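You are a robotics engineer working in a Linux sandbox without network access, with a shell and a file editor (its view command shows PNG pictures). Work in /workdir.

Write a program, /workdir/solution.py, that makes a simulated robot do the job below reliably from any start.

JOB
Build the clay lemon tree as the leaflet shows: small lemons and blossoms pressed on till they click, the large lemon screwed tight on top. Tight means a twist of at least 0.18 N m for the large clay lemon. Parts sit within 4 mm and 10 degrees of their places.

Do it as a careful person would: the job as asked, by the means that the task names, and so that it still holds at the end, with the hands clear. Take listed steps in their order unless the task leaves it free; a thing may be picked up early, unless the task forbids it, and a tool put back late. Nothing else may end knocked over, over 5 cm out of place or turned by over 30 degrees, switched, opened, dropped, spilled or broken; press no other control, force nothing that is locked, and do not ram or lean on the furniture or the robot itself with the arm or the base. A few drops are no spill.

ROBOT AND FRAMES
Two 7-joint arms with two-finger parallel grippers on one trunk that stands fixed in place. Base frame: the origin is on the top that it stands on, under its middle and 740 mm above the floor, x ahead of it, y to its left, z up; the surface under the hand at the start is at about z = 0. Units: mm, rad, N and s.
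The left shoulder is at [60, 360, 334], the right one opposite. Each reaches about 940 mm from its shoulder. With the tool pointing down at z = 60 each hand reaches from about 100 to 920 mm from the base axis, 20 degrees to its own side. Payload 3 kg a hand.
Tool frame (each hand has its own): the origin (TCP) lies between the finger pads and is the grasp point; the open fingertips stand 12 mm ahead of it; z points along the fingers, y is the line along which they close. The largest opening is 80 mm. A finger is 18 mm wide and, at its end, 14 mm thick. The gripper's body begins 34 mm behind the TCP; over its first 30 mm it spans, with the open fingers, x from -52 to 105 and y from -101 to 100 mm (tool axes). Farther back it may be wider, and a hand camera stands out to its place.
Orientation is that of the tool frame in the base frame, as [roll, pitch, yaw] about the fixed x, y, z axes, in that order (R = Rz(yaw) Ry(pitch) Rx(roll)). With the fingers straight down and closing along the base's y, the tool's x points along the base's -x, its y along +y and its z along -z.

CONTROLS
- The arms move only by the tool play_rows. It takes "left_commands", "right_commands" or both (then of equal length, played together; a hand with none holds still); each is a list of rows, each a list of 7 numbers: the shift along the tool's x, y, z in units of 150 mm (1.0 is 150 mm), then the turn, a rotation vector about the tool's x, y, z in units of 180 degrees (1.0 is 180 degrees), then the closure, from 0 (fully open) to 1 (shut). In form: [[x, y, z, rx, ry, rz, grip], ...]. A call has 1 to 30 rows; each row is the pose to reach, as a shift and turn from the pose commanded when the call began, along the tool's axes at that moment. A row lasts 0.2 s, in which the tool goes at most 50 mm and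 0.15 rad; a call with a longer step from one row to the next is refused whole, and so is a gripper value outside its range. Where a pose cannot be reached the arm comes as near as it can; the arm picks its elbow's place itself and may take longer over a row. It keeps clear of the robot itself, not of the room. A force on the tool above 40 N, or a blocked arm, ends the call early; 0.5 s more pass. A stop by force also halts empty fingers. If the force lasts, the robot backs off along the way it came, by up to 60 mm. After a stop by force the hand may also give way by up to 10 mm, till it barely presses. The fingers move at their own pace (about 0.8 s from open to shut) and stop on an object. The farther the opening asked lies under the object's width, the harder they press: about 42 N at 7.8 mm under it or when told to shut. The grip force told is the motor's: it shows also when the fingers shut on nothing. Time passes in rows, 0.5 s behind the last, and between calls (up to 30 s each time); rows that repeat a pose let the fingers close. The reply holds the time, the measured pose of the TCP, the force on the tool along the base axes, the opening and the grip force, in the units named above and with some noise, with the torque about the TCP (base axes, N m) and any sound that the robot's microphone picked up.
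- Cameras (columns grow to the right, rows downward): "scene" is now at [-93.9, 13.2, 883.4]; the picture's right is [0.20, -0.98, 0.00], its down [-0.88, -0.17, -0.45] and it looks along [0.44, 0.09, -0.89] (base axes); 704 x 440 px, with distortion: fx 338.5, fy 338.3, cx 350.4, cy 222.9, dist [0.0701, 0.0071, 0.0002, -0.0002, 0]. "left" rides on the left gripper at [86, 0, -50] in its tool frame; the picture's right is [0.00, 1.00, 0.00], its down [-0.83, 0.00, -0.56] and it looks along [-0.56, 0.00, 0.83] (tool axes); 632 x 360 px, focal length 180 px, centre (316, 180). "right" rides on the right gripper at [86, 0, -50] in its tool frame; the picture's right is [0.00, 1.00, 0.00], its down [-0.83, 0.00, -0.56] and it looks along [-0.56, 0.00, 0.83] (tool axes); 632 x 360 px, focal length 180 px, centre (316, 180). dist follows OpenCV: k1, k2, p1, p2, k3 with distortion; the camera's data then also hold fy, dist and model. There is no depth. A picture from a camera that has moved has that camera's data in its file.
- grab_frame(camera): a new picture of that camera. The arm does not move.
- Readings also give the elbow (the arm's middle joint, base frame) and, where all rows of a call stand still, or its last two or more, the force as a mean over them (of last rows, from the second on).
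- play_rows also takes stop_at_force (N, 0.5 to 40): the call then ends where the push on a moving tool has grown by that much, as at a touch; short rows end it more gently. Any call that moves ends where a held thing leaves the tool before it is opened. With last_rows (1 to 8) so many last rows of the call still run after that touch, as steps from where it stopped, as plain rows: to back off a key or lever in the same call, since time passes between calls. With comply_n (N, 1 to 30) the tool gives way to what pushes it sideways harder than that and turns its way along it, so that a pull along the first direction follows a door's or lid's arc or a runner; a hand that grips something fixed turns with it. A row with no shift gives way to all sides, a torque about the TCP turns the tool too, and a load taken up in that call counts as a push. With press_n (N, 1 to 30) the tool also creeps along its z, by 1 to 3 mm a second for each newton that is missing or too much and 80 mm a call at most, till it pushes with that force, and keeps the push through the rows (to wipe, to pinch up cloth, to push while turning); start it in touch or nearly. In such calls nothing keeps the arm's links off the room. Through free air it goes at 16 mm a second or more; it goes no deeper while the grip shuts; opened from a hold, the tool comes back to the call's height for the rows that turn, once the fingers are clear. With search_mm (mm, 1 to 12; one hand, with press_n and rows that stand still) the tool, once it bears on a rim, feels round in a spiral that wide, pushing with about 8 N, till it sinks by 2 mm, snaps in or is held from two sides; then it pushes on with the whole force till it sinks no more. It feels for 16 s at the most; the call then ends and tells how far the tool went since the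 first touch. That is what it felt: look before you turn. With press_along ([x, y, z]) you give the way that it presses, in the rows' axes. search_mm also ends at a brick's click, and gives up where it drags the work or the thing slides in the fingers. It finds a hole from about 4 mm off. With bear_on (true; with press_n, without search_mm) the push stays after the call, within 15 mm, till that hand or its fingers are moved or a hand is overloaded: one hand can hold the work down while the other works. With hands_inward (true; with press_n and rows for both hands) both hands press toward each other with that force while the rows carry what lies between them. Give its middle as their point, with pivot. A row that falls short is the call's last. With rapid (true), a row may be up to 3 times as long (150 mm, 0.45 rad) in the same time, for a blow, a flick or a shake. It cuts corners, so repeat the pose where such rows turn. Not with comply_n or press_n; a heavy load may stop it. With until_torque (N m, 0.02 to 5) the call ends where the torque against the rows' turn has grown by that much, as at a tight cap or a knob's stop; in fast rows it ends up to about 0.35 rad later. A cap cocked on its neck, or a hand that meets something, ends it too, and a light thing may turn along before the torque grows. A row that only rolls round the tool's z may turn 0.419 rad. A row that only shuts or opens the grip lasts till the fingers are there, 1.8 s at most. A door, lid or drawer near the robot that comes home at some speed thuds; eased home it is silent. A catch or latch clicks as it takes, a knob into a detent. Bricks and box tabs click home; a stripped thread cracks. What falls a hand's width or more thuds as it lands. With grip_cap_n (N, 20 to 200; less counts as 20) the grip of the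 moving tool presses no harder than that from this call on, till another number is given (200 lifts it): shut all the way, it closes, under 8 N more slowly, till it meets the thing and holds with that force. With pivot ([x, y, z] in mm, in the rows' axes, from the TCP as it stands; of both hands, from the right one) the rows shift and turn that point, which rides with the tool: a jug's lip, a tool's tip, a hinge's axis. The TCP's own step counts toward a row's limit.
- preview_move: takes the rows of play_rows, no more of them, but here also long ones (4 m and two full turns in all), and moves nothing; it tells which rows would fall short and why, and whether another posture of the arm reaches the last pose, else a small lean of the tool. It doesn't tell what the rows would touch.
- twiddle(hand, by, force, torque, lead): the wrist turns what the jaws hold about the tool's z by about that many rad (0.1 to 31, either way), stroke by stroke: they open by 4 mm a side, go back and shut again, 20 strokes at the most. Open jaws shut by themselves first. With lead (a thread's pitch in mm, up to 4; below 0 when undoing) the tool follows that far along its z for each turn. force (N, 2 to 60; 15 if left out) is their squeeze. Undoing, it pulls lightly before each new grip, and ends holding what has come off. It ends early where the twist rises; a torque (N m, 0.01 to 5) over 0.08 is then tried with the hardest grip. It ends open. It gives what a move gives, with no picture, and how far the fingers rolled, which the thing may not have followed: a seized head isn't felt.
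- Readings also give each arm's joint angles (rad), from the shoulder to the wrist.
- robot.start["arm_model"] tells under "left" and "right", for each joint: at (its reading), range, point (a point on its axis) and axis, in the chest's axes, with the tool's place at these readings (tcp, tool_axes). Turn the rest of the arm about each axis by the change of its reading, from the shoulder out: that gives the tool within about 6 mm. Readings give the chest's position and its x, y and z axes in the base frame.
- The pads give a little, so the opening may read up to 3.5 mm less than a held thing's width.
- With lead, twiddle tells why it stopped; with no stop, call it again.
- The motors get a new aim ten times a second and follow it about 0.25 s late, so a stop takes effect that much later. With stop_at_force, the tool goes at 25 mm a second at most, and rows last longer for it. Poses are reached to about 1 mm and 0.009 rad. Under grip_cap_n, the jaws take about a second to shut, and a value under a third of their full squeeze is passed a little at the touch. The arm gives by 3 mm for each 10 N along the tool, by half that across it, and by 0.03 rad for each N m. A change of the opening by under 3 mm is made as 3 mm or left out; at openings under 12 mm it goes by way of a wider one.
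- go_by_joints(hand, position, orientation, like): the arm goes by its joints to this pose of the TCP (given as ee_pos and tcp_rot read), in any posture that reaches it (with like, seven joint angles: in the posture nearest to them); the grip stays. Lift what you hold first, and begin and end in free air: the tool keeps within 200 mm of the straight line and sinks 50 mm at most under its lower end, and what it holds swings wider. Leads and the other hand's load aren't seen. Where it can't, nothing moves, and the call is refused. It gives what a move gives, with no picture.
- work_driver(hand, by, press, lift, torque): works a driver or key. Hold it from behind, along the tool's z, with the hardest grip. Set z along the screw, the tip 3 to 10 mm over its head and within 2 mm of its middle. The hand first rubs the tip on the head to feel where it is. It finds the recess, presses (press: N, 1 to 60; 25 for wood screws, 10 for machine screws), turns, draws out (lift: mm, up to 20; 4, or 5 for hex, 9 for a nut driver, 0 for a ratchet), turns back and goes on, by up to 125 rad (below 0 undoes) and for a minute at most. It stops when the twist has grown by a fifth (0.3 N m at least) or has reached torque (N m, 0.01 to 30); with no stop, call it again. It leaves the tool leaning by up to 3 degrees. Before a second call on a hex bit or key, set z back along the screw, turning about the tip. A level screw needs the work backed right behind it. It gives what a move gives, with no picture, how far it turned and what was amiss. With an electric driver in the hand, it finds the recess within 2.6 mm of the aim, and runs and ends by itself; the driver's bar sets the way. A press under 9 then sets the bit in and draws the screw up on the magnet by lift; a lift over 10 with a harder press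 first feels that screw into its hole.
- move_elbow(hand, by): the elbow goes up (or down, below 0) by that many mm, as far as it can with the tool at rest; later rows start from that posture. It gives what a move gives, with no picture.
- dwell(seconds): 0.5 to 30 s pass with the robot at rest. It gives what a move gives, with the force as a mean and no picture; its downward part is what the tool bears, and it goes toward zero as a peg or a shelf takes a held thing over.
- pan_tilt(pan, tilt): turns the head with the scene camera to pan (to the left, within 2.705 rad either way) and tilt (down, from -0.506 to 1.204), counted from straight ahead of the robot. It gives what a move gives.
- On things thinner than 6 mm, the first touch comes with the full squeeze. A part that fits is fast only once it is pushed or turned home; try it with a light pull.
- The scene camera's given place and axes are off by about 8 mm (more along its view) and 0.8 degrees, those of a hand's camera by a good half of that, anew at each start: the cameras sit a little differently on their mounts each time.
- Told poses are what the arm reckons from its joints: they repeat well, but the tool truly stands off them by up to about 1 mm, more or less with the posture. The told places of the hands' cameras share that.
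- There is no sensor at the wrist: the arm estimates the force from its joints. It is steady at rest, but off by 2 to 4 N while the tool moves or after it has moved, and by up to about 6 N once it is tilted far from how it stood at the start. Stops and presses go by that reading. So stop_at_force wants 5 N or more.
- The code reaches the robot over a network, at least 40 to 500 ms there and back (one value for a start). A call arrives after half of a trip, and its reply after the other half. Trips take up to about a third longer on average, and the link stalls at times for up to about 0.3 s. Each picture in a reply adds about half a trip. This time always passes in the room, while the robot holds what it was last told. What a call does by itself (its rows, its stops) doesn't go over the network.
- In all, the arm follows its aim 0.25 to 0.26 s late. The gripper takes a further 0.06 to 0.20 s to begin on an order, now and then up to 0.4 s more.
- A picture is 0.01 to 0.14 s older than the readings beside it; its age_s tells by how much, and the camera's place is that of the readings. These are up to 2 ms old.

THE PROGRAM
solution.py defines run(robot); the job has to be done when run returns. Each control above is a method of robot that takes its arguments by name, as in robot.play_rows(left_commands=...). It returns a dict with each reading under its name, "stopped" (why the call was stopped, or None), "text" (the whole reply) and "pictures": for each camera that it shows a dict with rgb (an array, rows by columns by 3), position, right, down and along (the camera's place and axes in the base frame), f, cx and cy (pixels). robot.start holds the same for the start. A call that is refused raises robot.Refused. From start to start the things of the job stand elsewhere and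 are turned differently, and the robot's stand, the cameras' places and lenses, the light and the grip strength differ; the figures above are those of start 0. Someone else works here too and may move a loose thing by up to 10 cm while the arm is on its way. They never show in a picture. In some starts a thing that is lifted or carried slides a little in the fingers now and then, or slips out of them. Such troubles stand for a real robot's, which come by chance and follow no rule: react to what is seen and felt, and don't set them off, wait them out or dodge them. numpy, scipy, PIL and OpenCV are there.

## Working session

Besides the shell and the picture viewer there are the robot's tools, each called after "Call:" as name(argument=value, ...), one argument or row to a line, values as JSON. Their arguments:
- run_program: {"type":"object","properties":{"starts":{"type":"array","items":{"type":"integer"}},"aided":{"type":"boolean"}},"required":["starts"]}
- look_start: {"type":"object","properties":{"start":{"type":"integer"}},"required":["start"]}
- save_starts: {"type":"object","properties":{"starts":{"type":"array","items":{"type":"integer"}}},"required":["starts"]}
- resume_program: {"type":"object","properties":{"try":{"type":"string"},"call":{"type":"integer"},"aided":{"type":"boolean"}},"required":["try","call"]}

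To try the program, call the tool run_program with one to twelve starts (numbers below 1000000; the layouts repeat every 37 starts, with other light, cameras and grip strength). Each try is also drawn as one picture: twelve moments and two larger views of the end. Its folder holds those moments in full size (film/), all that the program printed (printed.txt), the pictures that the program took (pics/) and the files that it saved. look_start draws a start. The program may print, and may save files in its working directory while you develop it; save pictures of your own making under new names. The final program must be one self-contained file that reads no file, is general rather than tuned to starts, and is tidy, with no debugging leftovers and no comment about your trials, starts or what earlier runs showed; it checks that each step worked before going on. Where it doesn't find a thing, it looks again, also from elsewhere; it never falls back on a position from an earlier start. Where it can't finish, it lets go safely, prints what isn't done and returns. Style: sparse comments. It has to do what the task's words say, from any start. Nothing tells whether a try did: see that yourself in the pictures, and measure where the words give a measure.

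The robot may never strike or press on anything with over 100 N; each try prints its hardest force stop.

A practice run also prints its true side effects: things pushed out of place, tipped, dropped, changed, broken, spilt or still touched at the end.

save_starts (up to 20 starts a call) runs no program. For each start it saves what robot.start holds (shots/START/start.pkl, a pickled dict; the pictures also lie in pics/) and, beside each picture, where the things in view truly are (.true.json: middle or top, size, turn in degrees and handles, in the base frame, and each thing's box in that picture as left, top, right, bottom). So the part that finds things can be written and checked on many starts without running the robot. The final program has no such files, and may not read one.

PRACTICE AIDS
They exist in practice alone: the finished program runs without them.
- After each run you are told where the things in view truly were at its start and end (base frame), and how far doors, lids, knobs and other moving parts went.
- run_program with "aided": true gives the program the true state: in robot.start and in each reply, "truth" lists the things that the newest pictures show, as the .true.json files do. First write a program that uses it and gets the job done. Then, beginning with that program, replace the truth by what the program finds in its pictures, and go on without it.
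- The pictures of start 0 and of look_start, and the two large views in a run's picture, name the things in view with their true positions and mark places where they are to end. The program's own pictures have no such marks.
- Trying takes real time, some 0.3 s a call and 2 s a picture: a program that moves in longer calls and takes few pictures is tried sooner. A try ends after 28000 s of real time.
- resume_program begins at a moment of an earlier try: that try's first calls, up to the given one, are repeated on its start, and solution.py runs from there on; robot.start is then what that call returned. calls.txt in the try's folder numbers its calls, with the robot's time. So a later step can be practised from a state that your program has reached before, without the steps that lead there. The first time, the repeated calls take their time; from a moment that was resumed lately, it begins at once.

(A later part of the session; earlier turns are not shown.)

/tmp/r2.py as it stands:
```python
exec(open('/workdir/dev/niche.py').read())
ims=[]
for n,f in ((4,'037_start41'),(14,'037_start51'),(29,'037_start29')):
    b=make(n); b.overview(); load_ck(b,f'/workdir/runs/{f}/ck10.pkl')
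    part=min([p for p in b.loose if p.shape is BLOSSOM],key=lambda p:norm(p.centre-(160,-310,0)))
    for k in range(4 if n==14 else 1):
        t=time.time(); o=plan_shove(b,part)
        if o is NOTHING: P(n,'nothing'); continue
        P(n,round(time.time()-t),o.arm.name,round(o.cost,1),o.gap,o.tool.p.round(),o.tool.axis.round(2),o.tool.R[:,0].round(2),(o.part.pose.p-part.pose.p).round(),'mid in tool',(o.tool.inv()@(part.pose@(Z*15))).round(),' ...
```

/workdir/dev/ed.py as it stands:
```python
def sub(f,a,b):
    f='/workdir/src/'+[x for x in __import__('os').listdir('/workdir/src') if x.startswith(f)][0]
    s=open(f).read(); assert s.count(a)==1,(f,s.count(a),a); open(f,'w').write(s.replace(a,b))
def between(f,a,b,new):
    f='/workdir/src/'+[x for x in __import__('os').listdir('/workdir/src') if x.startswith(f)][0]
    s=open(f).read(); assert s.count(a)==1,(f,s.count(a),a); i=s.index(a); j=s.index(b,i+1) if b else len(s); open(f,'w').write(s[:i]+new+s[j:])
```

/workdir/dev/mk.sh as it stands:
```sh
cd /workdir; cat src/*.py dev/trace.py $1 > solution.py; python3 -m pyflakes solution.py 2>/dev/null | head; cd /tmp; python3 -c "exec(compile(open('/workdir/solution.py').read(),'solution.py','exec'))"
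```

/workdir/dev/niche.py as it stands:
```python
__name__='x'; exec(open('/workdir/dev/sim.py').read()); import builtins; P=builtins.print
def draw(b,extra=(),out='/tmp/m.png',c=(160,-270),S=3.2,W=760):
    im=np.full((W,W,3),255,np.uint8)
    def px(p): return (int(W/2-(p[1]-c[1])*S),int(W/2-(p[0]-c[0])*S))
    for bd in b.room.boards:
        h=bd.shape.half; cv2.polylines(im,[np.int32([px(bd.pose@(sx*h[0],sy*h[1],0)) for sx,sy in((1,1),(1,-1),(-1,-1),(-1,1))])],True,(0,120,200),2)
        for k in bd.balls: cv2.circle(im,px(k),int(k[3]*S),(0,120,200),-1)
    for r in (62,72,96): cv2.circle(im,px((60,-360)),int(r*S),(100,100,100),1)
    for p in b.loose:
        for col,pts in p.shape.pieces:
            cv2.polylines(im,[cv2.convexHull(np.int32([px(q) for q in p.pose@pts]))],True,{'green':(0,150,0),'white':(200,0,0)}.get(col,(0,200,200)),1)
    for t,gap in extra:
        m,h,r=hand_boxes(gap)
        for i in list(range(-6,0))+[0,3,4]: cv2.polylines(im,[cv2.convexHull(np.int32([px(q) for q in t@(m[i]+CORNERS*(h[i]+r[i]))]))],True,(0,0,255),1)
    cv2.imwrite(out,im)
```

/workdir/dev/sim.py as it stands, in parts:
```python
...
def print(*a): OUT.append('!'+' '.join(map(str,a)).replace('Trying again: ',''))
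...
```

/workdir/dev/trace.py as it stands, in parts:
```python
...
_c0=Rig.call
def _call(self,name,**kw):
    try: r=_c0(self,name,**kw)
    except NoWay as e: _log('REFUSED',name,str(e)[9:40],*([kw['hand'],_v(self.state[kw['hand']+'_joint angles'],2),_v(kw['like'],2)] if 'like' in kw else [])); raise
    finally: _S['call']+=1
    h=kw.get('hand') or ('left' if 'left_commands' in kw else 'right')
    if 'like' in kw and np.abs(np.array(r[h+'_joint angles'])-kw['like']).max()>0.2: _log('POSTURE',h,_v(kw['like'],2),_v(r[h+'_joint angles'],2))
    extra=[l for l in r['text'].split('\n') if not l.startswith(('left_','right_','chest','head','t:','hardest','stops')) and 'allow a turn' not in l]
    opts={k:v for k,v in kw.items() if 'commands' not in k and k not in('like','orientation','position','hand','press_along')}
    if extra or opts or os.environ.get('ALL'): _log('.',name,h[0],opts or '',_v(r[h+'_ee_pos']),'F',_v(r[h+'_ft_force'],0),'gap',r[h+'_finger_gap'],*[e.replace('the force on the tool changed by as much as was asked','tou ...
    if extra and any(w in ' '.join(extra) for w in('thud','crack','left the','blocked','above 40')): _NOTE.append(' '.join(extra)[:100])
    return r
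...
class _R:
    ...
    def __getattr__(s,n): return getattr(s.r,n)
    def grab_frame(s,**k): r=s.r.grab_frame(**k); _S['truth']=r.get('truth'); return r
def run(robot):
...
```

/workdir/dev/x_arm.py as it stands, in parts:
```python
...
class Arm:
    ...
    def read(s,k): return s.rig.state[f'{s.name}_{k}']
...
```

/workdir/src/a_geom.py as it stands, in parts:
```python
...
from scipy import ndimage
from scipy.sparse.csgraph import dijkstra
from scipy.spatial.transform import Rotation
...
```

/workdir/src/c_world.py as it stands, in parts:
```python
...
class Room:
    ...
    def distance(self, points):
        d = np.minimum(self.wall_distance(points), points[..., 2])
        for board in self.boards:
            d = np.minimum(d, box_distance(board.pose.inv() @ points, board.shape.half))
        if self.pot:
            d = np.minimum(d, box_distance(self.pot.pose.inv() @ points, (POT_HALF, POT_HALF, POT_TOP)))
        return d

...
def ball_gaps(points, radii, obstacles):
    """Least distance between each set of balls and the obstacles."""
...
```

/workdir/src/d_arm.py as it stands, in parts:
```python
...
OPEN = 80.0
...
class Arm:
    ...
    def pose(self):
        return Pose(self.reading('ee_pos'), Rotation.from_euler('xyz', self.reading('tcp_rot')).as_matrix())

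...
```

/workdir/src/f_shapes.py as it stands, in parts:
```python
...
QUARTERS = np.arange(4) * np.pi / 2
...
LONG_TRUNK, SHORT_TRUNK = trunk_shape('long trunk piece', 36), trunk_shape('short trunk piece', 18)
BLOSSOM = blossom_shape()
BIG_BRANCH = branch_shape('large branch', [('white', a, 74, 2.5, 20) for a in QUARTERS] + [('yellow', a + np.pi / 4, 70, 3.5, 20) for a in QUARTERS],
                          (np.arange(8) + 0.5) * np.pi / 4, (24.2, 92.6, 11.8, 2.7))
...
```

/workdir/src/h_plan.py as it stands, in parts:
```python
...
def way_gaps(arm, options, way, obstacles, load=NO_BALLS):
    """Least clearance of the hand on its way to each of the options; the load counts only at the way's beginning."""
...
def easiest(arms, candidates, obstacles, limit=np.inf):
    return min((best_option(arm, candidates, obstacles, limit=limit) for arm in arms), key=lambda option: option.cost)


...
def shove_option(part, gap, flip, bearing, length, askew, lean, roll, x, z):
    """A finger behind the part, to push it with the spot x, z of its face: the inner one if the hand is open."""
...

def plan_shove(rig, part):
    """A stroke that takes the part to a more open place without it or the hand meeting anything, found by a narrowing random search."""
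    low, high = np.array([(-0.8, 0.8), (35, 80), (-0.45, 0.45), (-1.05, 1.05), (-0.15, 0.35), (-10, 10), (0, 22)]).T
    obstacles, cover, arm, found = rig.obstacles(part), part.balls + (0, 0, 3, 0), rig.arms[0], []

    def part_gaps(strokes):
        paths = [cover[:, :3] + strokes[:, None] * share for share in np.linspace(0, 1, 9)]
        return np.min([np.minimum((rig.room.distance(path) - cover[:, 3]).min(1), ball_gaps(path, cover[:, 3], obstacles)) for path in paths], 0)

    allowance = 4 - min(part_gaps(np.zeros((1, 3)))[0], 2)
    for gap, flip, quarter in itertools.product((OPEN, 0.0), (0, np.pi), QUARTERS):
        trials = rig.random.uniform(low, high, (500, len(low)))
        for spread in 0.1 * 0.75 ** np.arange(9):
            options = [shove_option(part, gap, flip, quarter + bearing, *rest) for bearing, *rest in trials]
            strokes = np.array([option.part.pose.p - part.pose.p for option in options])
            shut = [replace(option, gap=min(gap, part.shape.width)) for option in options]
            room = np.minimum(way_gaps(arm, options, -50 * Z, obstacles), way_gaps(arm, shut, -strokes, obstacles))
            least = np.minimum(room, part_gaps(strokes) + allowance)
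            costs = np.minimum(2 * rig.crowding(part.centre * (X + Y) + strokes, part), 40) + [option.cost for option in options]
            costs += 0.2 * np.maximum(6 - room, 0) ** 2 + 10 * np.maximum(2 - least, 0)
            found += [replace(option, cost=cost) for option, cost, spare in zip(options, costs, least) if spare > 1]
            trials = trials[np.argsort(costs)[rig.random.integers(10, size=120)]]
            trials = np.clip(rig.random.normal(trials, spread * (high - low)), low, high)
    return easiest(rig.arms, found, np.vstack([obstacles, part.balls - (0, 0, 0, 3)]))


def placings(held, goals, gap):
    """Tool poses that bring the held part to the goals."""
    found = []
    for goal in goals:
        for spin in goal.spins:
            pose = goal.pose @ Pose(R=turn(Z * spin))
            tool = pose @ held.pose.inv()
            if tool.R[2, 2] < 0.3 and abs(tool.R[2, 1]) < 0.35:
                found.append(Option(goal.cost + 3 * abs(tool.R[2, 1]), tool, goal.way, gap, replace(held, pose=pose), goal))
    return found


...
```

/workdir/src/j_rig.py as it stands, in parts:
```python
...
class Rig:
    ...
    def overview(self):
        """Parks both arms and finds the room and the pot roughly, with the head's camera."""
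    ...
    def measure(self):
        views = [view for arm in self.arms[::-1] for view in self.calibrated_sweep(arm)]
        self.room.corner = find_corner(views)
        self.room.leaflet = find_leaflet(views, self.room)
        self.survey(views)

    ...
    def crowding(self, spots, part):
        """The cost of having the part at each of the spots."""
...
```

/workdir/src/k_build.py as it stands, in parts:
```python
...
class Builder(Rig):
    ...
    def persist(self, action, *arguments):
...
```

```bash
cd /workdir; python3 -c "import scipy; print(scipy.__version__)"; python3 - <<'E'
exec(open('dev/ed.py').read())
sub('a_',"from scipy.sparse.csgraph","from scipy.optimize import differential_evolution\nfrom scipy.sparse.csgraph")
between('h_',"def plan_shove(rig, part):","def placings(",'''def plan_shove(rig, part):
    """The best stroke that takes the part to a more open place without it or the hand meeting anything."""
    obstacles, cover, arm, found = rig.obstacles(part), part.balls + (0, 0, 3, 0), rig.arms[0], []

    def part_gaps(strokes):
        paths = [cover[:, :3] + strokes[:, None] * share for share in np.linspace(0, 1, 9)]
        return np.min([np.minimum((rig.room.distance(path) - cover[:, 3]).min(1), ball_gaps(path, cover[:, 3], obstacles)) for path in paths], 0)

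    def costs_of(trials, gap, flip):
        options = [shove_option(part, gap, flip, *trial) for trial in trials.T]
        strokes = np.array([option.part.pose.p - part.pose.p for option in options])
        shut = [replace(option, gap=min(gap, part.shape.width)) for option in options]
        room = np.minimum(way_gaps(arm, options, -50 * Z, obstacles), way_gaps(arm, shut, -strokes, obstacles))
        least = np.minimum(room, part_gaps(strokes) + allowance)
        costs = np.minimum(2 * rig.crowding(part.centre * (X + Y) + strokes, part), 50) + [option.cost for option in options]
        costs += 0.2 * np.maximum(6 - room, 0) ** 2 + 10 * np.maximum(2 - least, 0)
        found.extend(replace(option, cost=cost) for option, cost, spare in zip(options, costs, least) if spare > 1)
        return costs

    allowance = 4 - min(part_gaps(np.zeros((1, 3)))[0], 2)
    for gap, flip, bearing in itertools.product((OPEN, 0.0), (0, np.pi), QUARTERS):
        ranges = [(bearing - 0.8, bearing + 0.8), (35, 80), (-0.45, 0.45), (-1.05, 1.05), (-0.15, 0.35), (-10, 10), (0, 22)]
        differential_evolution(costs_of, ranges, (gap, flip), maxiter=25, popsize=10, polish=False, updating='deferred', vectorized=True)
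    return easiest(rig.arms, found, np.vstack([obstacles, part.balls - (0, 0, 0, 3)]))


''')
E
python3 /tmp/r2.py
```

```text
1.16.1
4 11 left 11.9 80.0 [ 161. -255.   19.] [-0.34 -0.06 -0.94] [ 0.92  0.18 -0.34] [-12.  78.   0.] mid in tool [-7. 24.  9.] room [4.]
14 7 left 39.7 0.0 [ 192. -334.   30.] [-0.61 -0.49 -0.62] [-0.57 -0.28  0.77] [-30.  72.   0.] mid in tool [-4. 36. 17.] room [2.3]
14 7 left 48.3 0.0 [ 189. -334.   38.] [-0.61 -0.53 -0.59] [-0.56 -0.24  0.79] [-24.  67.   0.] mid in tool [-12.  36.  18.] room [5.1]
14 7 left 44.4 0.0 [ 191. -335.   31.] [-0.62 -0.5  -0.61] [-0.58 -0.24  0.78] [-27.  66.   0.] mid in tool [-5. 36. 17.] room [1.7]
14 8 left 44.9 0.0 [ 193. -334.   34.] [-0.61 -0.48 -0.63] [-0.59 -0.24  0.77] [-28.  71.   0.] mid in tool [-5. 36. 20.] room [3.8]
29 13 left 9.7 80.0 [ 171. -266.   20.] [-0.68 -0.03 -0.73] [-0.73 -0.06  0.68] [-8. 76.  0.] mid in tool [  0. -22.  10.] room [4.5]
```

```bash
cd /workdir; python3 - <<'E'
s=open('dev/trace.py').read()
s=s.replace("""def _call(self,name,**kw):
    try: r=_c0(self,name,**kw)""","""_J=open('joints.txt','w')
def _call(self,name,**kw):
    t0=max(self.state['t'],_S.get('t',0)); cpu=time.process_time()-_S.get('cpu',0); q0=self.state.get(kw.get('hand','left')+'_joint angles')
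    try:
        r=_c0(self,name,**kw); _S['cpu']=time.process_time()
        if 'like' in kw: _J.write(f"{_S['call']+1} {kw['hand']} {r['t']-t0:.2f} {cpu:.2f} "+' '.join(f'{x:.3f}' for x in [*q0,*kw['like'],*r[kw['hand']+'_joint angles']])+'\\n'); _J.flush()""")
s=s.replace("_S['truth']=r.get('truth'); return r","_S['truth']=r.get('truth'); _S['t']=r['t']; _S['cpu']=time.process_time(); return r")
open('dev/trace.py','w').write(s)
E
cat > dev/x_niche.py <<'E'

def _b(self):
    self.overview(); self.measure()
    for count,shape in enumerate([LONG_TRUNK,BIG_BRANCH]+[BLOSSOM]*4,1):
        if shape is BIG_BRANCH: self.persist(self.clear_around_pot)
        self.persist(self.add,shape,count)
Builder.build=_b
_sh=Builder.shove
def _sh2(self,p):
    _S['n']=_S.get('n',0)+1
    if _S['n']>5: raise RuntimeError('enough')
    return _sh(self,p)
Builder.shove=_sh2
E
sh dev/mk.sh dev/x_niche.py
```

```text
(no output)
```

Call:
run_program(
  starts=[41,78,51,88,29,66],
  aided=true,
)

```text
start 41: the program ran to its end; ended at 12 s after 8 calls; force stops 0; side effects: none; picture: runs/038_start41/film.png
truly, at the start (base frame, mm): majolica pot middle [358.0, 79.0, 100.0], turned 162.0 degrees; long trunk piece middle [242.0, 303.0, 27.0], turned 64.0 degrees; long trunk piece middle [312.0, 428.0, 27.0], turned 97.0 degrees; short trunk piece middle [255.0, 374.0, 18.0], turned 106.0 degrees; large leafy branch middle [368.0, 308.0, 19.0], turned -91.0 degrees; small leafy branch middle [418.0, -306.0, 19.0], turned -66.0 degrees; small clay lemon middle [270.0, -120.0, 31.0], turned -90.0 degrees; small clay lemon middle [310.0, -187.0, 24.0], turned -14.0 degrees; small clay lemon middle [302.0, -244.0, 25.0], turned -92.0 degrees; small clay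 lemon middle [300.0, -296.0, 25.0], turned 143.0 degrees; white clay blossom middle [190.0, -94.0, 20.0], turned -107.0 degrees; white clay blossom middle [145.0, -189.0, 11.0], turned -80.0 degrees; white clay blossom middle [212.0, -236.0, 20.0], turned -90.0 degrees; white clay blossom middle [161.0, -281.0, 10.0], turned 125.0 degrees; small clay lemon middle [349.0, -108.0, 25.0], turned 173.0 degrees; small clay lemon middle [440.0, -181.0, 25.0], turned -144.0 degrees
truly, at the end (base frame, mm): majolica pot middle [358.0, 79.0, 100.0], turned 162.0 degrees; long trunk piece middle [242.0, 303.0, 27.0], turned 64.0 degrees; long trunk piece middle [312.0, 428.0, 27.0], turned 97.0 degrees; short trunk piece middle [255.0, 374.0, 18.0], turned 106.0 degrees; large leafy branch middle [368.0, 308.0, 19.0], turned -91.0 degrees; small leafy branch middle [418.0, -306.0, 19.0], turned -66.0 degrees; small clay lemon middle [270.0, -120.0, 31.0], turned -90.0 degrees; small clay lemon middle [310.0, -187.0, 24.0], turned -14.0 degrees; small clay lemon middle [302.0, -244.0, 25.0], turned -92.0 degrees; small clay lemon middle [300.0, -296.0, 25.0], turned 143.0 degrees; white clay blossom middle [190.0, -94.0, 20.0], turned -107.0 degrees; white clay blossom middle [145.0, -189.0, 11.0], turned -80.0 degrees; white clay blossom middle [212.0, -236.0, 20.0], turned -90.0 degrees; white clay blossom middle [161.0, -281.0, 10.0], turned 125.0 degrees; small clay lemon middle [349.0, -108.0, 25.0], turned 173.0 degrees; small clay lemon middle [440.0, -181.0, 25.0], turned -144.0 degrees
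, line 2064, in run
    try: _run(robot)
         ~~~~^^^^^^^
  File "solution.py", line 1951, in run
    builder.build()
    ~~~~~~~~~~~~~^^
  File "solution.py", line 2069, in _b
    self.overview(); self.measure()
    ~~~~~~~~~~~~~^^
  File "solution.py", line 1415, in overview
    view = View(self.robot.grab_frame(camera='scene')['pictures']['scene'])
                ~~~~~~~~~~~~~~~~~~~~~^^^^^^^^^^^^^^^^
  File "solution.py", line 2061, in grab_frame
    def grab_frame(s,**k): r=s.r.grab_frame(**k); _S['truth']=r.get('truth'); _S['t']=r['t']; _S['cpu']=time.process_time(); return r
                                                                                      ~^^^^^
KeyError: 't'

real 8 cpu 1 calls 7 looks 0 []

start 78: the program ran to its end; ended at 10 s after 8 calls; force stops 0; side effects: none; picture: runs/038_start78/film.png
truly, at the start (base frame, mm): majolica pot middle [358.0, 79.0, 100.0], turned 162.0 degrees; long trunk piece middle [242.0, 303.0, 27.0], turned 64.0 degrees; long trunk piece middle [312.0, 428.0, 27.0], turned 97.0 degrees; short trunk piece middle [255.0, 374.0, 18.0], turned 106.0 degrees; large leafy branch middle [368.0, 308.0, 19.0], turned -91.0 degrees; small leafy branch middle [418.0, -306.0, 19.0], turned -66.0 degrees; small clay lemon middle [270.0, -120.0, 31.0], turned -90.0 degrees; small clay lemon middle [310.0, -187.0, 24.0], turned -14.0 degrees; small clay lemon middle [302.0, -244.0, 25.0], turned -92.0 degrees; small clay lemon middle [300.0, -296.0, 25.0], turned 143.0 degrees; white clay blossom middle [190.0, -94.0, 20.0], turned -107.0 degrees; white clay blossom middle [145.0, -189.0, 11.0], turned -80.0 degrees; white clay blossom middle [212.0, -236.0, 20.0], turned -90.0 degrees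; white clay blossom middle [161.0, -281.0, 10.0], turned 125.0 degrees; small clay lemon middle [349.0, -108.0, 25.0], turned 173.0 degrees; small clay lemon middle [440.0, -181.0, 25.0], turned -144.0 degrees
truly, at the end (base frame, mm): majolica pot middle [358.0, 79.0, 100.0], turned 162.0 degrees; long trunk piece middle [242.0, 303.0, 27.0], turned 64.0 degrees; long trunk piece middle [312.0, 428.0, 27.0], turned 97.0 degrees; short trunk piece middle [255.0, 374.0, 18.0], turned 106.0 degrees; large leafy branch middle [368.0, 308.0, 19.0], turned -91.0 degrees; small leafy branch middle [418.0, -306.0, 19.0], turned -66.0 degrees; small clay lemon middle [270.0, -120.0, 31.0], turned -90.0 degrees; small clay lemon middle [310.0, -187.0, 24.0], turned -14.0 degrees; small clay lemon middle [302.0, -244.0, 25.0], turned -92.0 degrees; small clay lemon middle [300.0, -296.0, 25.0], turned 143.0 degrees; white clay blossom middle [190.0, -94.0, 20.0], turned -107.0 degrees; white clay blossom middle [145.0, -189.0, 11.0], turned -80.0 degrees; white clay blossom middle [212.0, -236.0, 20.0], turned -90.0 degrees; white clay blossom middle [161.0, -281.0, 10.0], turned 125.0 degrees; small clay lemon middle [349.0, -108.0, 25.0], turned 173.0 degrees; small clay lemon middle [440.0, -181.0, 25.0], turned -144.0 degrees
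, line 2064, in run
    try: _run(robot)
         ~~~~^^^^^^^
  File "solution.py", line 1951, in run
    builder.build()
    ~~~~~~~~~~~~~^^
  File "solution.py", line 2069, in _b
    self.overview(); self.measure()
    ~~~~~~~~~~~~~^^
  File "solution.py", line 1415, in overview
    view = View(self.robot.grab_frame(camera='scene')['pictures']['scene'])
                ~~~~~~~~~~~~~~~~~~~~~^^^^^^^^^^^^^^^^
  File "solution.py", line 2061, in grab_frame
    def grab_frame(s,**k): r=s.r.grab_frame(**k); _S['truth']=r.get('truth'); _S['t']=r['t']; _S['cpu']=time.process_time(); return r
                                                                                      ~^^^^^
KeyError: 't'

real 8 cpu 0 calls 7 looks 0 []

start 51: the program ran to its end; ended at 10 s after 8 calls; force stops 0; side effects: none; picture: runs/038_start51/film.png
truly, at the start (base frame, mm): majolica pot middle [356.0, 28.0, 100.0], turned -95.0 degrees; long trunk piece middle [216.0, 390.0, 27.0], turned -90.0 degrees; short trunk piece middle [216.0, 274.0, 18.0], turned -90.0 degrees; large leafy branch middle [360.0, 344.0, 19.0], turned -77.0 degrees; small leafy branch middle [453.0, -289.0, 19.0], turned -63.0 degrees; small clay lemon middle [202.0, -14.0, 15.0], turned 23.0 degrees; small clay lemon middle [327.0, -275.0, 25.0], turned 155.0 degrees; small clay lemon middle [263.0, -212.0, 25.0], turned -173.0 degrees; small clay lemon middle [210.0, -147.0, 25.0], turned 90.0 degrees; white clay blossom middle [212.0, -119.0, 20.0], turned -90.0 degrees; white clay blossom middle [341.0, -178.0, 20.0], turned -2.0 degrees; white clay blossom middle [130.0, -217.0, 11.0], turned 155.0 degrees; white clay blossom middle [170.0, -310.0, 10.0], turned -136.0 degrees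; small clay lemon middle [328.0, -120.0, 31.0], turned -90.0 degrees; small clay lemon middle [454.0, -137.0, 25.0], turned -45.0 degrees; small clay lemon middle [386.0, -120.0, 31.0], turned -90.0 degrees
truly, at the end (base frame, mm): majolica pot middle [356.0, 28.0, 100.0], turned -95.0 degrees; long trunk piece middle [216.0, 390.0, 27.0], turned -90.0 degrees; long trunk piece middle [215.0, 449.0, 18.0], turned 99.0 degrees; short trunk piece middle [216.0, 274.0, 18.0], turned -90.0 degrees; large leafy branch middle [360.0, 344.0, 19.0], turned -77.0 degrees; small leafy branch middle [453.0, -289.0, 19.0], turned -63.0 degrees; small clay lemon middle [202.0, -14.0, 15.0], turned 23.0 degrees; small clay lemon middle [327.0, -275.0, 25.0], turned 155.0 degrees; small clay lemon middle [263.0, -212.0, 25.0], turned -173.0 degrees; small clay lemon middle [210.0, -147.0, 25.0], turned 90.0 degrees; white clay blossom middle [212.0, -119.0, 20.0], turned -90.0 degrees; white clay blossom middle [341.0, -178.0, 20.0], turned -2.0 degrees; white clay blossom middle [130.0, -217.0, 11.0], turned 155.0 degrees; white clay blossom middle [170.0, -310.0, 10.0], turned -136.0 degrees; small clay lemon middle [328.0, -120.0, 31.0], turned -90.0 degrees; small clay lemon middle [454.0, -137.0, 25.0], turned -45.0 degrees
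, line 2064, in run
    try: _run(robot)
         ~~~~^^^^^^^
  File "solution.py", line 1951, in run
    builder.build()
    ~~~~~~~~~~~~~^^
  File "solution.py", line 2069, in _b
    self.overview(); self.measure()
    ~~~~~~~~~~~~~^^
  File "solution.py", line 1415, in overview
    view = View(self.robot.grab_frame(camera='scene')['pictures']['scene'])
                ~~~~~~~~~~~~~~~~~~~~~^^^^^^^^^^^^^^^^
  File "solution.py", line 2061, in grab_frame
    def grab_frame(s,**k): r=s.r.grab_frame(**k); _S['truth']=r.get('truth'); _S['t']=r['t']; _S['cpu']=time.process_time(); return r
                                                                                      ~^^^^^
KeyError: 't'

real 7 cpu 1 calls 7 looks 0 []

start 88: the program ran to its end; ended at 10 s after 8 calls; force stops 0; side effects: none; picture: runs/038_start88/film.png
truly, at the start (base frame, mm): majolica pot middle [356.0, 28.0, 100.0], turned -95.0 degrees; long trunk piece middle [216.0, 390.0, 27.0], turned -90.0 degrees; long trunk piece middle [215.0, 449.0, 18.0], turned 99.0 degrees; short trunk piece middle [216.0, 274.0, 18.0], turned -90.0 degrees; large leafy branch middle [360.0, 344.0, 19.0], turned -77.0 degrees; small leafy branch middle [453.0, -289.0, 19.0], turned -63.0 degrees; small clay lemon middle [202.0, -14.0, 15.0], turned 23.0 degrees; small clay lemon middle [327.0, -275.0, 25.0], turned 155.0 degrees; small clay lemon middle [263.0, -212.0, 25.0], turned -173.0 degrees; small clay lemon middle [210.0, -147.0, 25.0], turned 90.0 degrees; white clay blossom middle [212.0, -119.0, 20.0], turned -90.0 degrees; white clay blossom middle [341.0, -178.0, 20.0], turned -2.0 degrees; white clay blossom middle [130.0, -217.0, 11.0], turned 155.0 degrees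; white clay blossom middle [170.0, -310.0, 10.0], turned -136.0 degrees; small clay lemon middle [328.0, -120.0, 31.0], turned -90.0 degrees; small clay lemon middle [454.0, -137.0, 25.0], turned -45.0 degrees
truly, at the end (base frame, mm): majolica pot middle [356.0, 28.0, 100.0], turned -95.0 degrees; long trunk piece middle [216.0, 390.0, 27.0], turned -90.0 degrees; long trunk piece middle [215.0, 449.0, 18.0], turned 99.0 degrees; short trunk piece middle [216.0, 274.0, 18.0], turned -90.0 degrees; large leafy branch middle [360.0, 344.0, 19.0], turned -77.0 degrees; small leafy branch middle [453.0, -289.0, 19.0], turned -63.0 degrees; small clay lemon middle [202.0, -14.0, 15.0], turned 23.0 degrees; small clay lemon middle [327.0, -275.0, 25.0], turned 155.0 degrees; small clay lemon middle [263.0, -212.0, 25.0], turned -173.0 degrees; small clay lemon middle [210.0, -147.0, 25.0], turned 90.0 degrees; white clay blossom middle [212.0, -119.0, 20.0], turned -90.0 degrees; white clay blossom middle [341.0, -178.0, 20.0], turned -2.0 degrees; white clay blossom middle [130.0, -217.0, 11.0], turned 155.0 degrees; white clay blossom middle [170.0, -310.0, 10.0], turned -136.0 degrees; small clay lemon middle [328.0, -120.0, 31.0], turned -90.0 degrees; small clay lemon middle [454.0, -137.0, 25.0], turned -45.0 degrees
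, line 2064, in run
    try: _run(robot)
         ~~~~^^^^^^^
  File "solution.py", line 1951, in run
    builder.build()
    ~~~~~~~~~~~~~^^
  File "solution.py", line 2069, in _b
    self.overview(); self.measure()
    ~~~~~~~~~~~~~^^
  File "solution.py", line 1415, in overview
    view = View(self.robot.grab_frame(camera='scene')['pictures']['scene'])
                ~~~~~~~~~~~~~~~~~~~~~^^^^^^^^^^^^^^^^
  File "solution.py", line 2061, in grab_frame
    def grab_frame(s,**k): r=s.r.grab_frame(**k); _S['truth']=r.get('truth'); _S['t']=r['t']; _S['cpu']=time.process_time(); return r
                                                                                      ~^^^^^
KeyError: 't'

real 7 cpu 1 calls 7 looks 0 []

start 29: the program ran to its end; ended at 10 s after 8 calls; force stops 0; side effects: none; picture: runs/038_start29/film.png
truly, at the start (base frame, mm): majolica pot middle [299.0, 77.0, 100.0], turned -154.0 degrees; long trunk piece middle [353.0, 460.0, 18.0], turned 39.0 degrees; long trunk piece middle [242.0, 309.0, 27.0], turned 64.0 degrees; short trunk piece middle [218.0, 458.0, 9.0], turned 123.0 degrees; large leafy branch middle [368.0, 303.0, 19.0], turned -90.0 degrees; small leafy branch middle [392.0, -322.0, 19.0], turned 45.0 degrees; small clay lemon middle [270.0, -120.0, 31.0], turned -90.0 degrees; small clay lemon middle [295.0, -181.0, 24.0], turned -39.0 degrees; small clay lemon middle [270.0, -236.0, 31.0], turned -90.0 degrees; small clay lemon middle [270.0, -294.0, 31.0], turned -90.0 degrees; white clay blossom middle [199.0, -86.0, 20.0], turned 102.0 degrees; white clay blossom middle [212.0, -178.0, 20.0], turned -90.0 degrees; white clay blossom middle [203.0, -222.0, 20.0], turned 171.0 degrees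; white clay blossom middle [170.0, -289.0, 10.0], turned 93.0 degrees; small clay lemon middle [341.0, -102.0, 25.0], turned 119.0 degrees; small clay lemon middle [365.0, -205.0, 25.0], turned 141.0 degrees
truly, at the end (base frame, mm): majolica pot middle [299.0, 77.0, 100.0], turned -154.0 degrees; long trunk piece middle [353.0, 460.0, 18.0], turned 39.0 degrees; long trunk piece middle [242.0, 309.0, 27.0], turned 64.0 degrees; short trunk piece middle [218.0, 458.0, 9.0], turned 123.0 degrees; large leafy branch middle [368.0, 303.0, 19.0], turned -90.0 degrees; small leafy branch middle [392.0, -322.0, 19.0], turned 45.0 degrees; small clay lemon middle [270.0, -120.0, 31.0], turned -90.0 degrees; small clay lemon middle [295.0, -181.0, 24.0], turned -39.0 degrees; small clay lemon middle [270.0, -236.0, 31.0], turned -90.0 degrees; small clay lemon middle [270.0, -294.0, 31.0], turned -90.0 degrees; white clay blossom middle [199.0, -86.0, 20.0], turned 102.0 degrees; white clay blossom middle [212.0, -178.0, 20.0], turned -90.0 degrees; white clay blossom middle [203.0, -222.0, 20.0], turned 171.0 degrees; white clay blossom middle [170.0, -289.0, 10.0], turned 93.0 degrees; small clay lemon middle [341.0, -102.0, 25.0], turned 119.0 degrees; small clay lemon middle [365.0, -205.0, 25.0], turned 141.0 degrees
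, line 2064, in run
    try: _run(robot)
         ~~~~^^^^^^^
  File "solution.py", line 1951, in run
    builder.build()
    ~~~~~~~~~~~~~^^
  File "solution.py", line 2069, in _b
    self.overview(); self.measure()
    ~~~~~~~~~~~~~^^
  File "solution.py", line 1415, in overview
    view = View(self.robot.grab_frame(camera='scene')['pictures']['scene'])
                ~~~~~~~~~~~~~~~~~~~~~^^^^^^^^^^^^^^^^
  File "solution.py", line 2061, in grab_frame
    def grab_frame(s,**k): r=s.r.grab_frame(**k); _S['truth']=r.get('truth'); _S['t']=r['t']; _S['cpu']=time.process_time(); return r
                                                                                      ~^^^^^
KeyError: 't'

real 8 cpu 0 calls 7 looks 0 []

start 66: the program ran to its end; ended at 10 s after 8 calls; force stops 0; side effects: none; picture: runs/038_start66/film.png
truly, at the start (base frame, mm): majolica pot middle [299.0, 77.0, 100.0], turned -154.0 degrees; long trunk piece middle [353.0, 460.0, 18.0], turned 39.0 degrees; long trunk piece middle [242.0, 309.0, 27.0], turned 64.0 degrees; short trunk piece middle [218.0, 458.0, 9.0], turned 123.0 degrees; large leafy branch middle [368.0, 303.0, 19.0], turned -90.0 degrees; small leafy branch middle [392.0, -322.0, 19.0], turned 45.0 degrees; small clay lemon middle [270.0, -120.0, 31.0], turned -90.0 degrees; small clay lemon middle [295.0, -181.0, 24.0], turned -39.0 degrees; small clay lemon middle [270.0, -236.0, 31.0], turned -90.0 degrees; small clay lemon middle [270.0, -294.0, 31.0], turned -90.0 degrees; white clay blossom middle [199.0, -86.0, 20.0], turned 102.0 degrees; white clay blossom middle [212.0, -178.0, 20.0], turned -90.0 degrees; white clay blossom middle [203.0, -222.0, 20.0], turned 171.0 degrees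; white clay blossom middle [170.0, -289.0, 10.0], turned 93.0 degrees; small clay lemon middle [341.0, -102.0, 25.0], turned 119.0 degrees; small clay lemon middle [365.0, -205.0, 25.0], turned 141.0 degrees
truly, at the end (base frame, mm): majolica pot middle [299.0, 77.0, 100.0], turned -154.0 degrees; long trunk piece middle [353.0, 460.0, 18.0], turned 39.0 degrees; long trunk piece middle [242.0, 309.0, 27.0], turned 64.0 degrees; short trunk piece middle [218.0, 458.0, 9.0], turned 123.0 degrees; large leafy branch middle [368.0, 303.0, 19.0], turned -90.0 degrees; small leafy branch middle [392.0, -322.0, 19.0], turned 45.0 degrees; small clay lemon middle [270.0, -120.0, 31.0], turned -90.0 degrees; small clay lemon middle [295.0, -181.0, 24.0], turned -39.0 degrees; small clay lemon middle [270.0, -236.0, 31.0], turned -90.0 degrees; small clay lemon middle [270.0, -294.0, 31.0], turned -90.0 degrees; white clay blossom middle [199.0, -86.0, 20.0], turned 102.0 degrees; white clay blossom middle [212.0, -178.0, 20.0], turned -90.0 degrees; white clay blossom middle [203.0, -222.0, 20.0], turned 171.0 degrees; white clay blossom middle [170.0, -289.0, 10.0], turned 93.0 degrees; small clay lemon middle [341.0, -102.0, 25.0], turned 119.0 degrees; small clay lemon middle [365.0, -205.0, 25.0], turned 141.0 degrees
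, line 2064, in run
    try: _run(robot)
         ~~~~^^^^^^^
  File "solution.py", line 1951, in run
    builder.build()
    ~~~~~~~~~~~~~^^
  File "solution.py", line 2069, in _b
    self.overview(); self.measure()
    ~~~~~~~~~~~~~^^
  File "solution.py", line 1415, in overview
    view = View(self.robot.grab_frame(camera='scene')['pictures']['scene'])
                ~~~~~~~~~~~~~~~~~~~~~^^^^^^^^^^^^^^^^
  File "solution.py", line 2061, in grab_frame
    def grab_frame(s,**k): r=s.r.grab_frame(**k); _S['truth']=r.get('truth'); _S['t']=r['t']; _S['cpu']=time.process_time(); return r
                                                                                      ~^^^^^
KeyError: 't'

real 7 cpu 1 calls 7 looks 0 []
```

```bash
cd /workdir && cat dev/trace.py && cat dev/x_niche.py && cat dev/mk.sh && wc -l src/*.py
```

```text
# ==== dev tracing ====
import pickle,time,re,traceback,os
_L=open('log.txt','w'); _T0=time.time(); _V=[]; _S={'depth':0,'call':0}
def _log(*a): _L.write('%4d '%_S['call']+' '*_S['depth']+' '.join(str(x) for x in a)+'\n'); _L.flush()
def _v(x,n=1): return '('+' '.join(f'{float(k):.{n}f}' for k in np.ravel(x))+')'
def _d(x):
    if isinstance(x,Part): return f'{x.shape.name}{_v(x.pose.p)} t{np.degrees(x.tilt):.0f} h{np.degrees(np.arctan2(*x.pose.axis[1::-1])):.0f} y{np.degrees(x.pose.yaw):.1f} s{x.score:.2f}'
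    if isinstance(x,Shape): return x.name
    if isinstance(x,Arm): return x.name
    if isinstance(x,Option): return 'NOTHING' if x is NOTHING else f'opt[{x.arm and x.arm.name} c{x.cost:.1f} {_v(x.tool.p,0)} z{_v(x.tool.axis,2)} x{_v(x.tool.R[:,0],1)} g{x.gap:.0f}'+(f' lean{np.degrees(np.arctan2((x.tool.R.T@x.part.pose.axis)[0],-(x.tool.R.T@x.part.pose.axis)[2])):.0f}' if x.part else '')+']'
    if isinstance(x,(bool,int,str)): return str(x)
    return ''
def _err(p,R=np.eye(3)):
    c=p.pose@(Z*(10 if p.shape.pegs else p.shape.height/2)); tr=_S.get('truth') or []
    tr=tr['things'] if isinstance(tr,dict) else tr
    m=[t for t in tr if 'centre' in t and norm(c-t['centre'])<20 and t['name'].split()[-1] in p.shape.name]
    if not m: return ''
    t=min(m,key=lambda t:norm(c-t['centre'])); e=R.T@(t['centre']-c); tl=np.degrees(p.tilt); tt=t.get('tilt',0)
    if 'trunk' in p.shape.name: tl,tt=min(tl,180-tl),min(tt,180-tt)
    return f"err{_v(e)} dtilt {tt-tl:.0f}"+(' BAD' if norm(e)>2.5 or abs(tt-tl)>7 else '')
def _wrap(owner,name,result=False):
    f=getattr(owner,name) if owner else globals()[name]
    def g(*a,**k):
        _log('>',name,*[_d(x) for x in a[1 if owner else 0:] if _d(x)]); _S['depth']+=1; t=time.time()
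        try: r=f(*a,**k)
        except Exception as e: _S['depth']-=1; _log('!',name,repr(e)[:300]); raise
        _S['depth']-=1
        if result: _log('<',name,_d(r),f'{time.time()-t:.1f}s')
        return r
    if owner: setattr(owner,name,g)
    else: globals()[name]=g
for _n in 'add pick put_down clear_around_pot press_on slide_on confirm tighten free_hands push_home line_up shove'.split(): _wrap(Builder,_n)
_cfm=Builder.confirm
def _cfm2(self,arm): _S['z']=self.tree[-1].pose.p[2]; return _cfm(self,arm)
Builder.confirm=_cfm2

_ap=Arm.approach
def _ap2(self,o):
    r=_ap(self,o)
    if o.way.any() or not r: _log('approach',_d(o),'' if r else 'FAILED')
    return r
Arm.approach=_ap2
_add=Builder.add
def _add2(self,shape,count):
    ck=dict(call=_S['call'],count=count,corner=self.room.corner,leaflet=self.room.leaflet,arms=[(a.correction.p,a.correction.R,a.balance) for a in self.arms],
        parts=[(k,p.shape.name,p.pose.p,p.pose.R,p.score,(self.tree.index(p.seat[0]),p.seat[1]) if p.seat[0] else None) for k,ps in(('loose',self.loose),('tree',self.tree),('pot',[self.room.pot]),('board',self.room.boards)) for p in ps],t=self.state['t'])
    if not os.path.exists(f'ck{count}.pkl'): pickle.dump(ck,open(f'ck{count}.pkl','wb'))
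    return _add(self,shape,count)
Builder.add=_add2
_c0=Rig.call
_J=open('joints.txt','w')
def _call(self,name,**kw):
    t0=max(self.state['t'],_S.get('t',0)); cpu=time.process_time()-_S.get('cpu',0); q0=self.state.get(kw.get('hand','left')+'_joint angles')
    try:
        r=_c0(self,name,**kw); _S['cpu']=time.process_time()
        if 'like' in kw: _J.write(f"{_S['call']+1} {kw['hand']} {r['t']-t0:.2f} {cpu:.2f} "+' '.join(f'{x:.3f}' for x in [*q0,*kw['like'],*r[kw['hand']+'_joint angles']])+'\n'); _J.flush()
    except NoWay as e: _log('REFUSED',name,str(e)[9:40],*([kw['hand'],_v(self.state[kw['hand']+'_joint angles'],2),_v(kw['like'],2)] if 'like' in kw else [])); raise
    finally: _S['call']+=1
    h=kw.get('hand') or ('left' if 'left_commands' in kw else 'right')
    if 'like' in kw and np.abs(np.array(r[h+'_joint angles'])-kw['like']).max()>0.2: _log('POSTURE',h,_v(kw['like'],2),_v(r[h+'_joint angles'],2))
    extra=[l for l in r['text'].split('\n') if not l.startswith(('left_','right_','chest','head','t:','hardest','stops')) and 'allow a turn' not in l]
    opts={k:v for k,v in kw.items() if 'commands' not in k and k not in('like','orientation','position','hand','press_along')}
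    if extra or opts or os.environ.get('ALL'): _log('.',name,h[0],opts or '',_v(r[h+'_ee_pos']),'F',_v(r[h+'_ft_force'],0),'gap',r[h+'_finger_gap'],*[e.replace('the force on the tool changed by as much as was asked','touch').split('; the commanded')[0] for e in extra])
    if extra and any(w in ' '.join(extra) for w in('thud','crack','left the','blocked','above 40')): _NOTE.append(' '.join(extra)[:100])
    return r
_NOTE=[]
Rig.call=_call
_look=Arm.look
def _look2(self):
    v=_look(self); _S['call']+=1; tr=_S.get('truth') or []
    if self.held and tr: _log('truth held',_err(held_part(self),self.pose.R))
    v.n=len(_V); _V.append(1); os.makedirs('v',exist_ok=True)
    cv2.imwrite(f'v/{v.n:03d}.png',v.rgb[...,::-1])
    pickle.dump(dict(told=(v.told.p,v.told.R),f=v.f,centre=v.centre,fingers=v.fingers,screens=np.float32(v.screens[-1:]),qs=[a.q for a in self.rig.arms],hand=self.name,tool=(self.pose.p,self.pose.R),gap=self.gap,corr=(self.correction.p,self.correction.R),bal=self.balance,
        parts=[(k,p.shape.name,p.pose.p,p.pose.R) for k,ps in(('loose',self.rig.loose),('tree',self.rig.tree),('pot',[self.rig.room.pot]),('board',self.rig.room.boards),('held',[held_part(self)] if self.held else [])) for p in ps],corner=self.rig.room.corner,truth=tr),open(f'v/{v.n:03d}.pkl','wb'))
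    _S['look']=v.n; return v
Arm.look=_look2
_cf=Arm.can_follow
def _cf2(self,t): _S['call']+=1; return _cf(self,t)
Arm.can_follow=_cf2
_fit=fit
def fit(part,views,*a,**k):
    r=_fit(part,views,*a,**k); who=traceback.extract_stack(limit=2)[0].name
    if who=='<genexpr>' and part.shape.pegs and r.score>.1 or who in('pick','check_hold','check_tree','locate_pot') or who in('in_place','<listcomp>') and (part.pose.p[2]<_S['z']+1 or r.score>.25):
        v=views[-1].pose; _log('fit',who,'v%d'%_S.get('look',-1),_d(r),'d',_v(r.centre-part.centre),'ray %.1f'%((r.centre-part.centre)@unit(r.centre-v.p)),'rot',_v(np.degrees(turn_of(r.pose.R@part.pose.R.T))))
    return r
_insp=Rig.inspect
def _insp2(self,p):
    _log('> inspect',_d(p)); _insp(self,p); _log('< inspect v%d'%_S['look'],_d(p),_err(p))
Rig.inspect=_insp2
_sv=Rig.survey
def _sv2(self,*a):
    _log('> survey'); _sv(self,*a); _log('< survey v%d'%_S['look'],_v(self.room.corner),_v(self.room.leaflet,0),_d(self.room.pot),[_v(a.correction.p) for a in self.arms])
    for p in self.loose+self.room.boards: _log('   ',_d(p))
Rig.survey=_sv2
_run=run
class _R:
    def __init__(s,r): s.r=r
    def __getattr__(s,n): return getattr(s.r,n)
    def grab_frame(s,**k): r=s.r.grab_frame(**k); _S['truth']=r.get('truth'); _S['t']=r['t']; _S['cpu']=time.process_time(); return r
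def run(robot):
    robot=_R(robot)
    try: _run(robot)
    except Exception: _log(traceback.format_exc()); print(traceback.format_exc()[-700:])
    print('real',round(time.time()-_T0),'cpu',round(time.process_time()),'calls',_S['call'],'looks',len(_V),_NOTE[:4])

def _b(self):
    self.overview(); self.measure()
    for count,shape in enumerate([LONG_TRUNK,BIG_BRANCH]+[BLOSSOM]*4,1):
        if shape is BIG_BRANCH: self.persist(self.clear_around_pot)
        self.persist(self.add,shape,count)
Builder.build=_b
_sh=Builder.shove
def _sh2(self,p):
    _S['n']=_S.get('n',0)+1
    if _S['n']>5: raise RuntimeError('enough')
    return _sh(self,p)
Builder.shove=_sh2
cd /workdir; cat src/*.py dev/trace.py $1 > solution.py; python3 -m pyflakes solution.py 2>/dev/null | head; cd /tmp; python3 -c "exec(compile(open('/workdir/solution.py').read(),'solution.py','exec'))"
  160 src/a_geom.py
   47 src/b_kin.py
  131 src/c_world.py
  273 src/d_arm.py
   59 src/e_calib.py
  141 src/f_shapes.py
  146 src/g_fit.py
  218 src/h_plan.py
  205 src/i_find.py
  170 src/j_rig.py
  410 src/k_build.py
 1960 total
```

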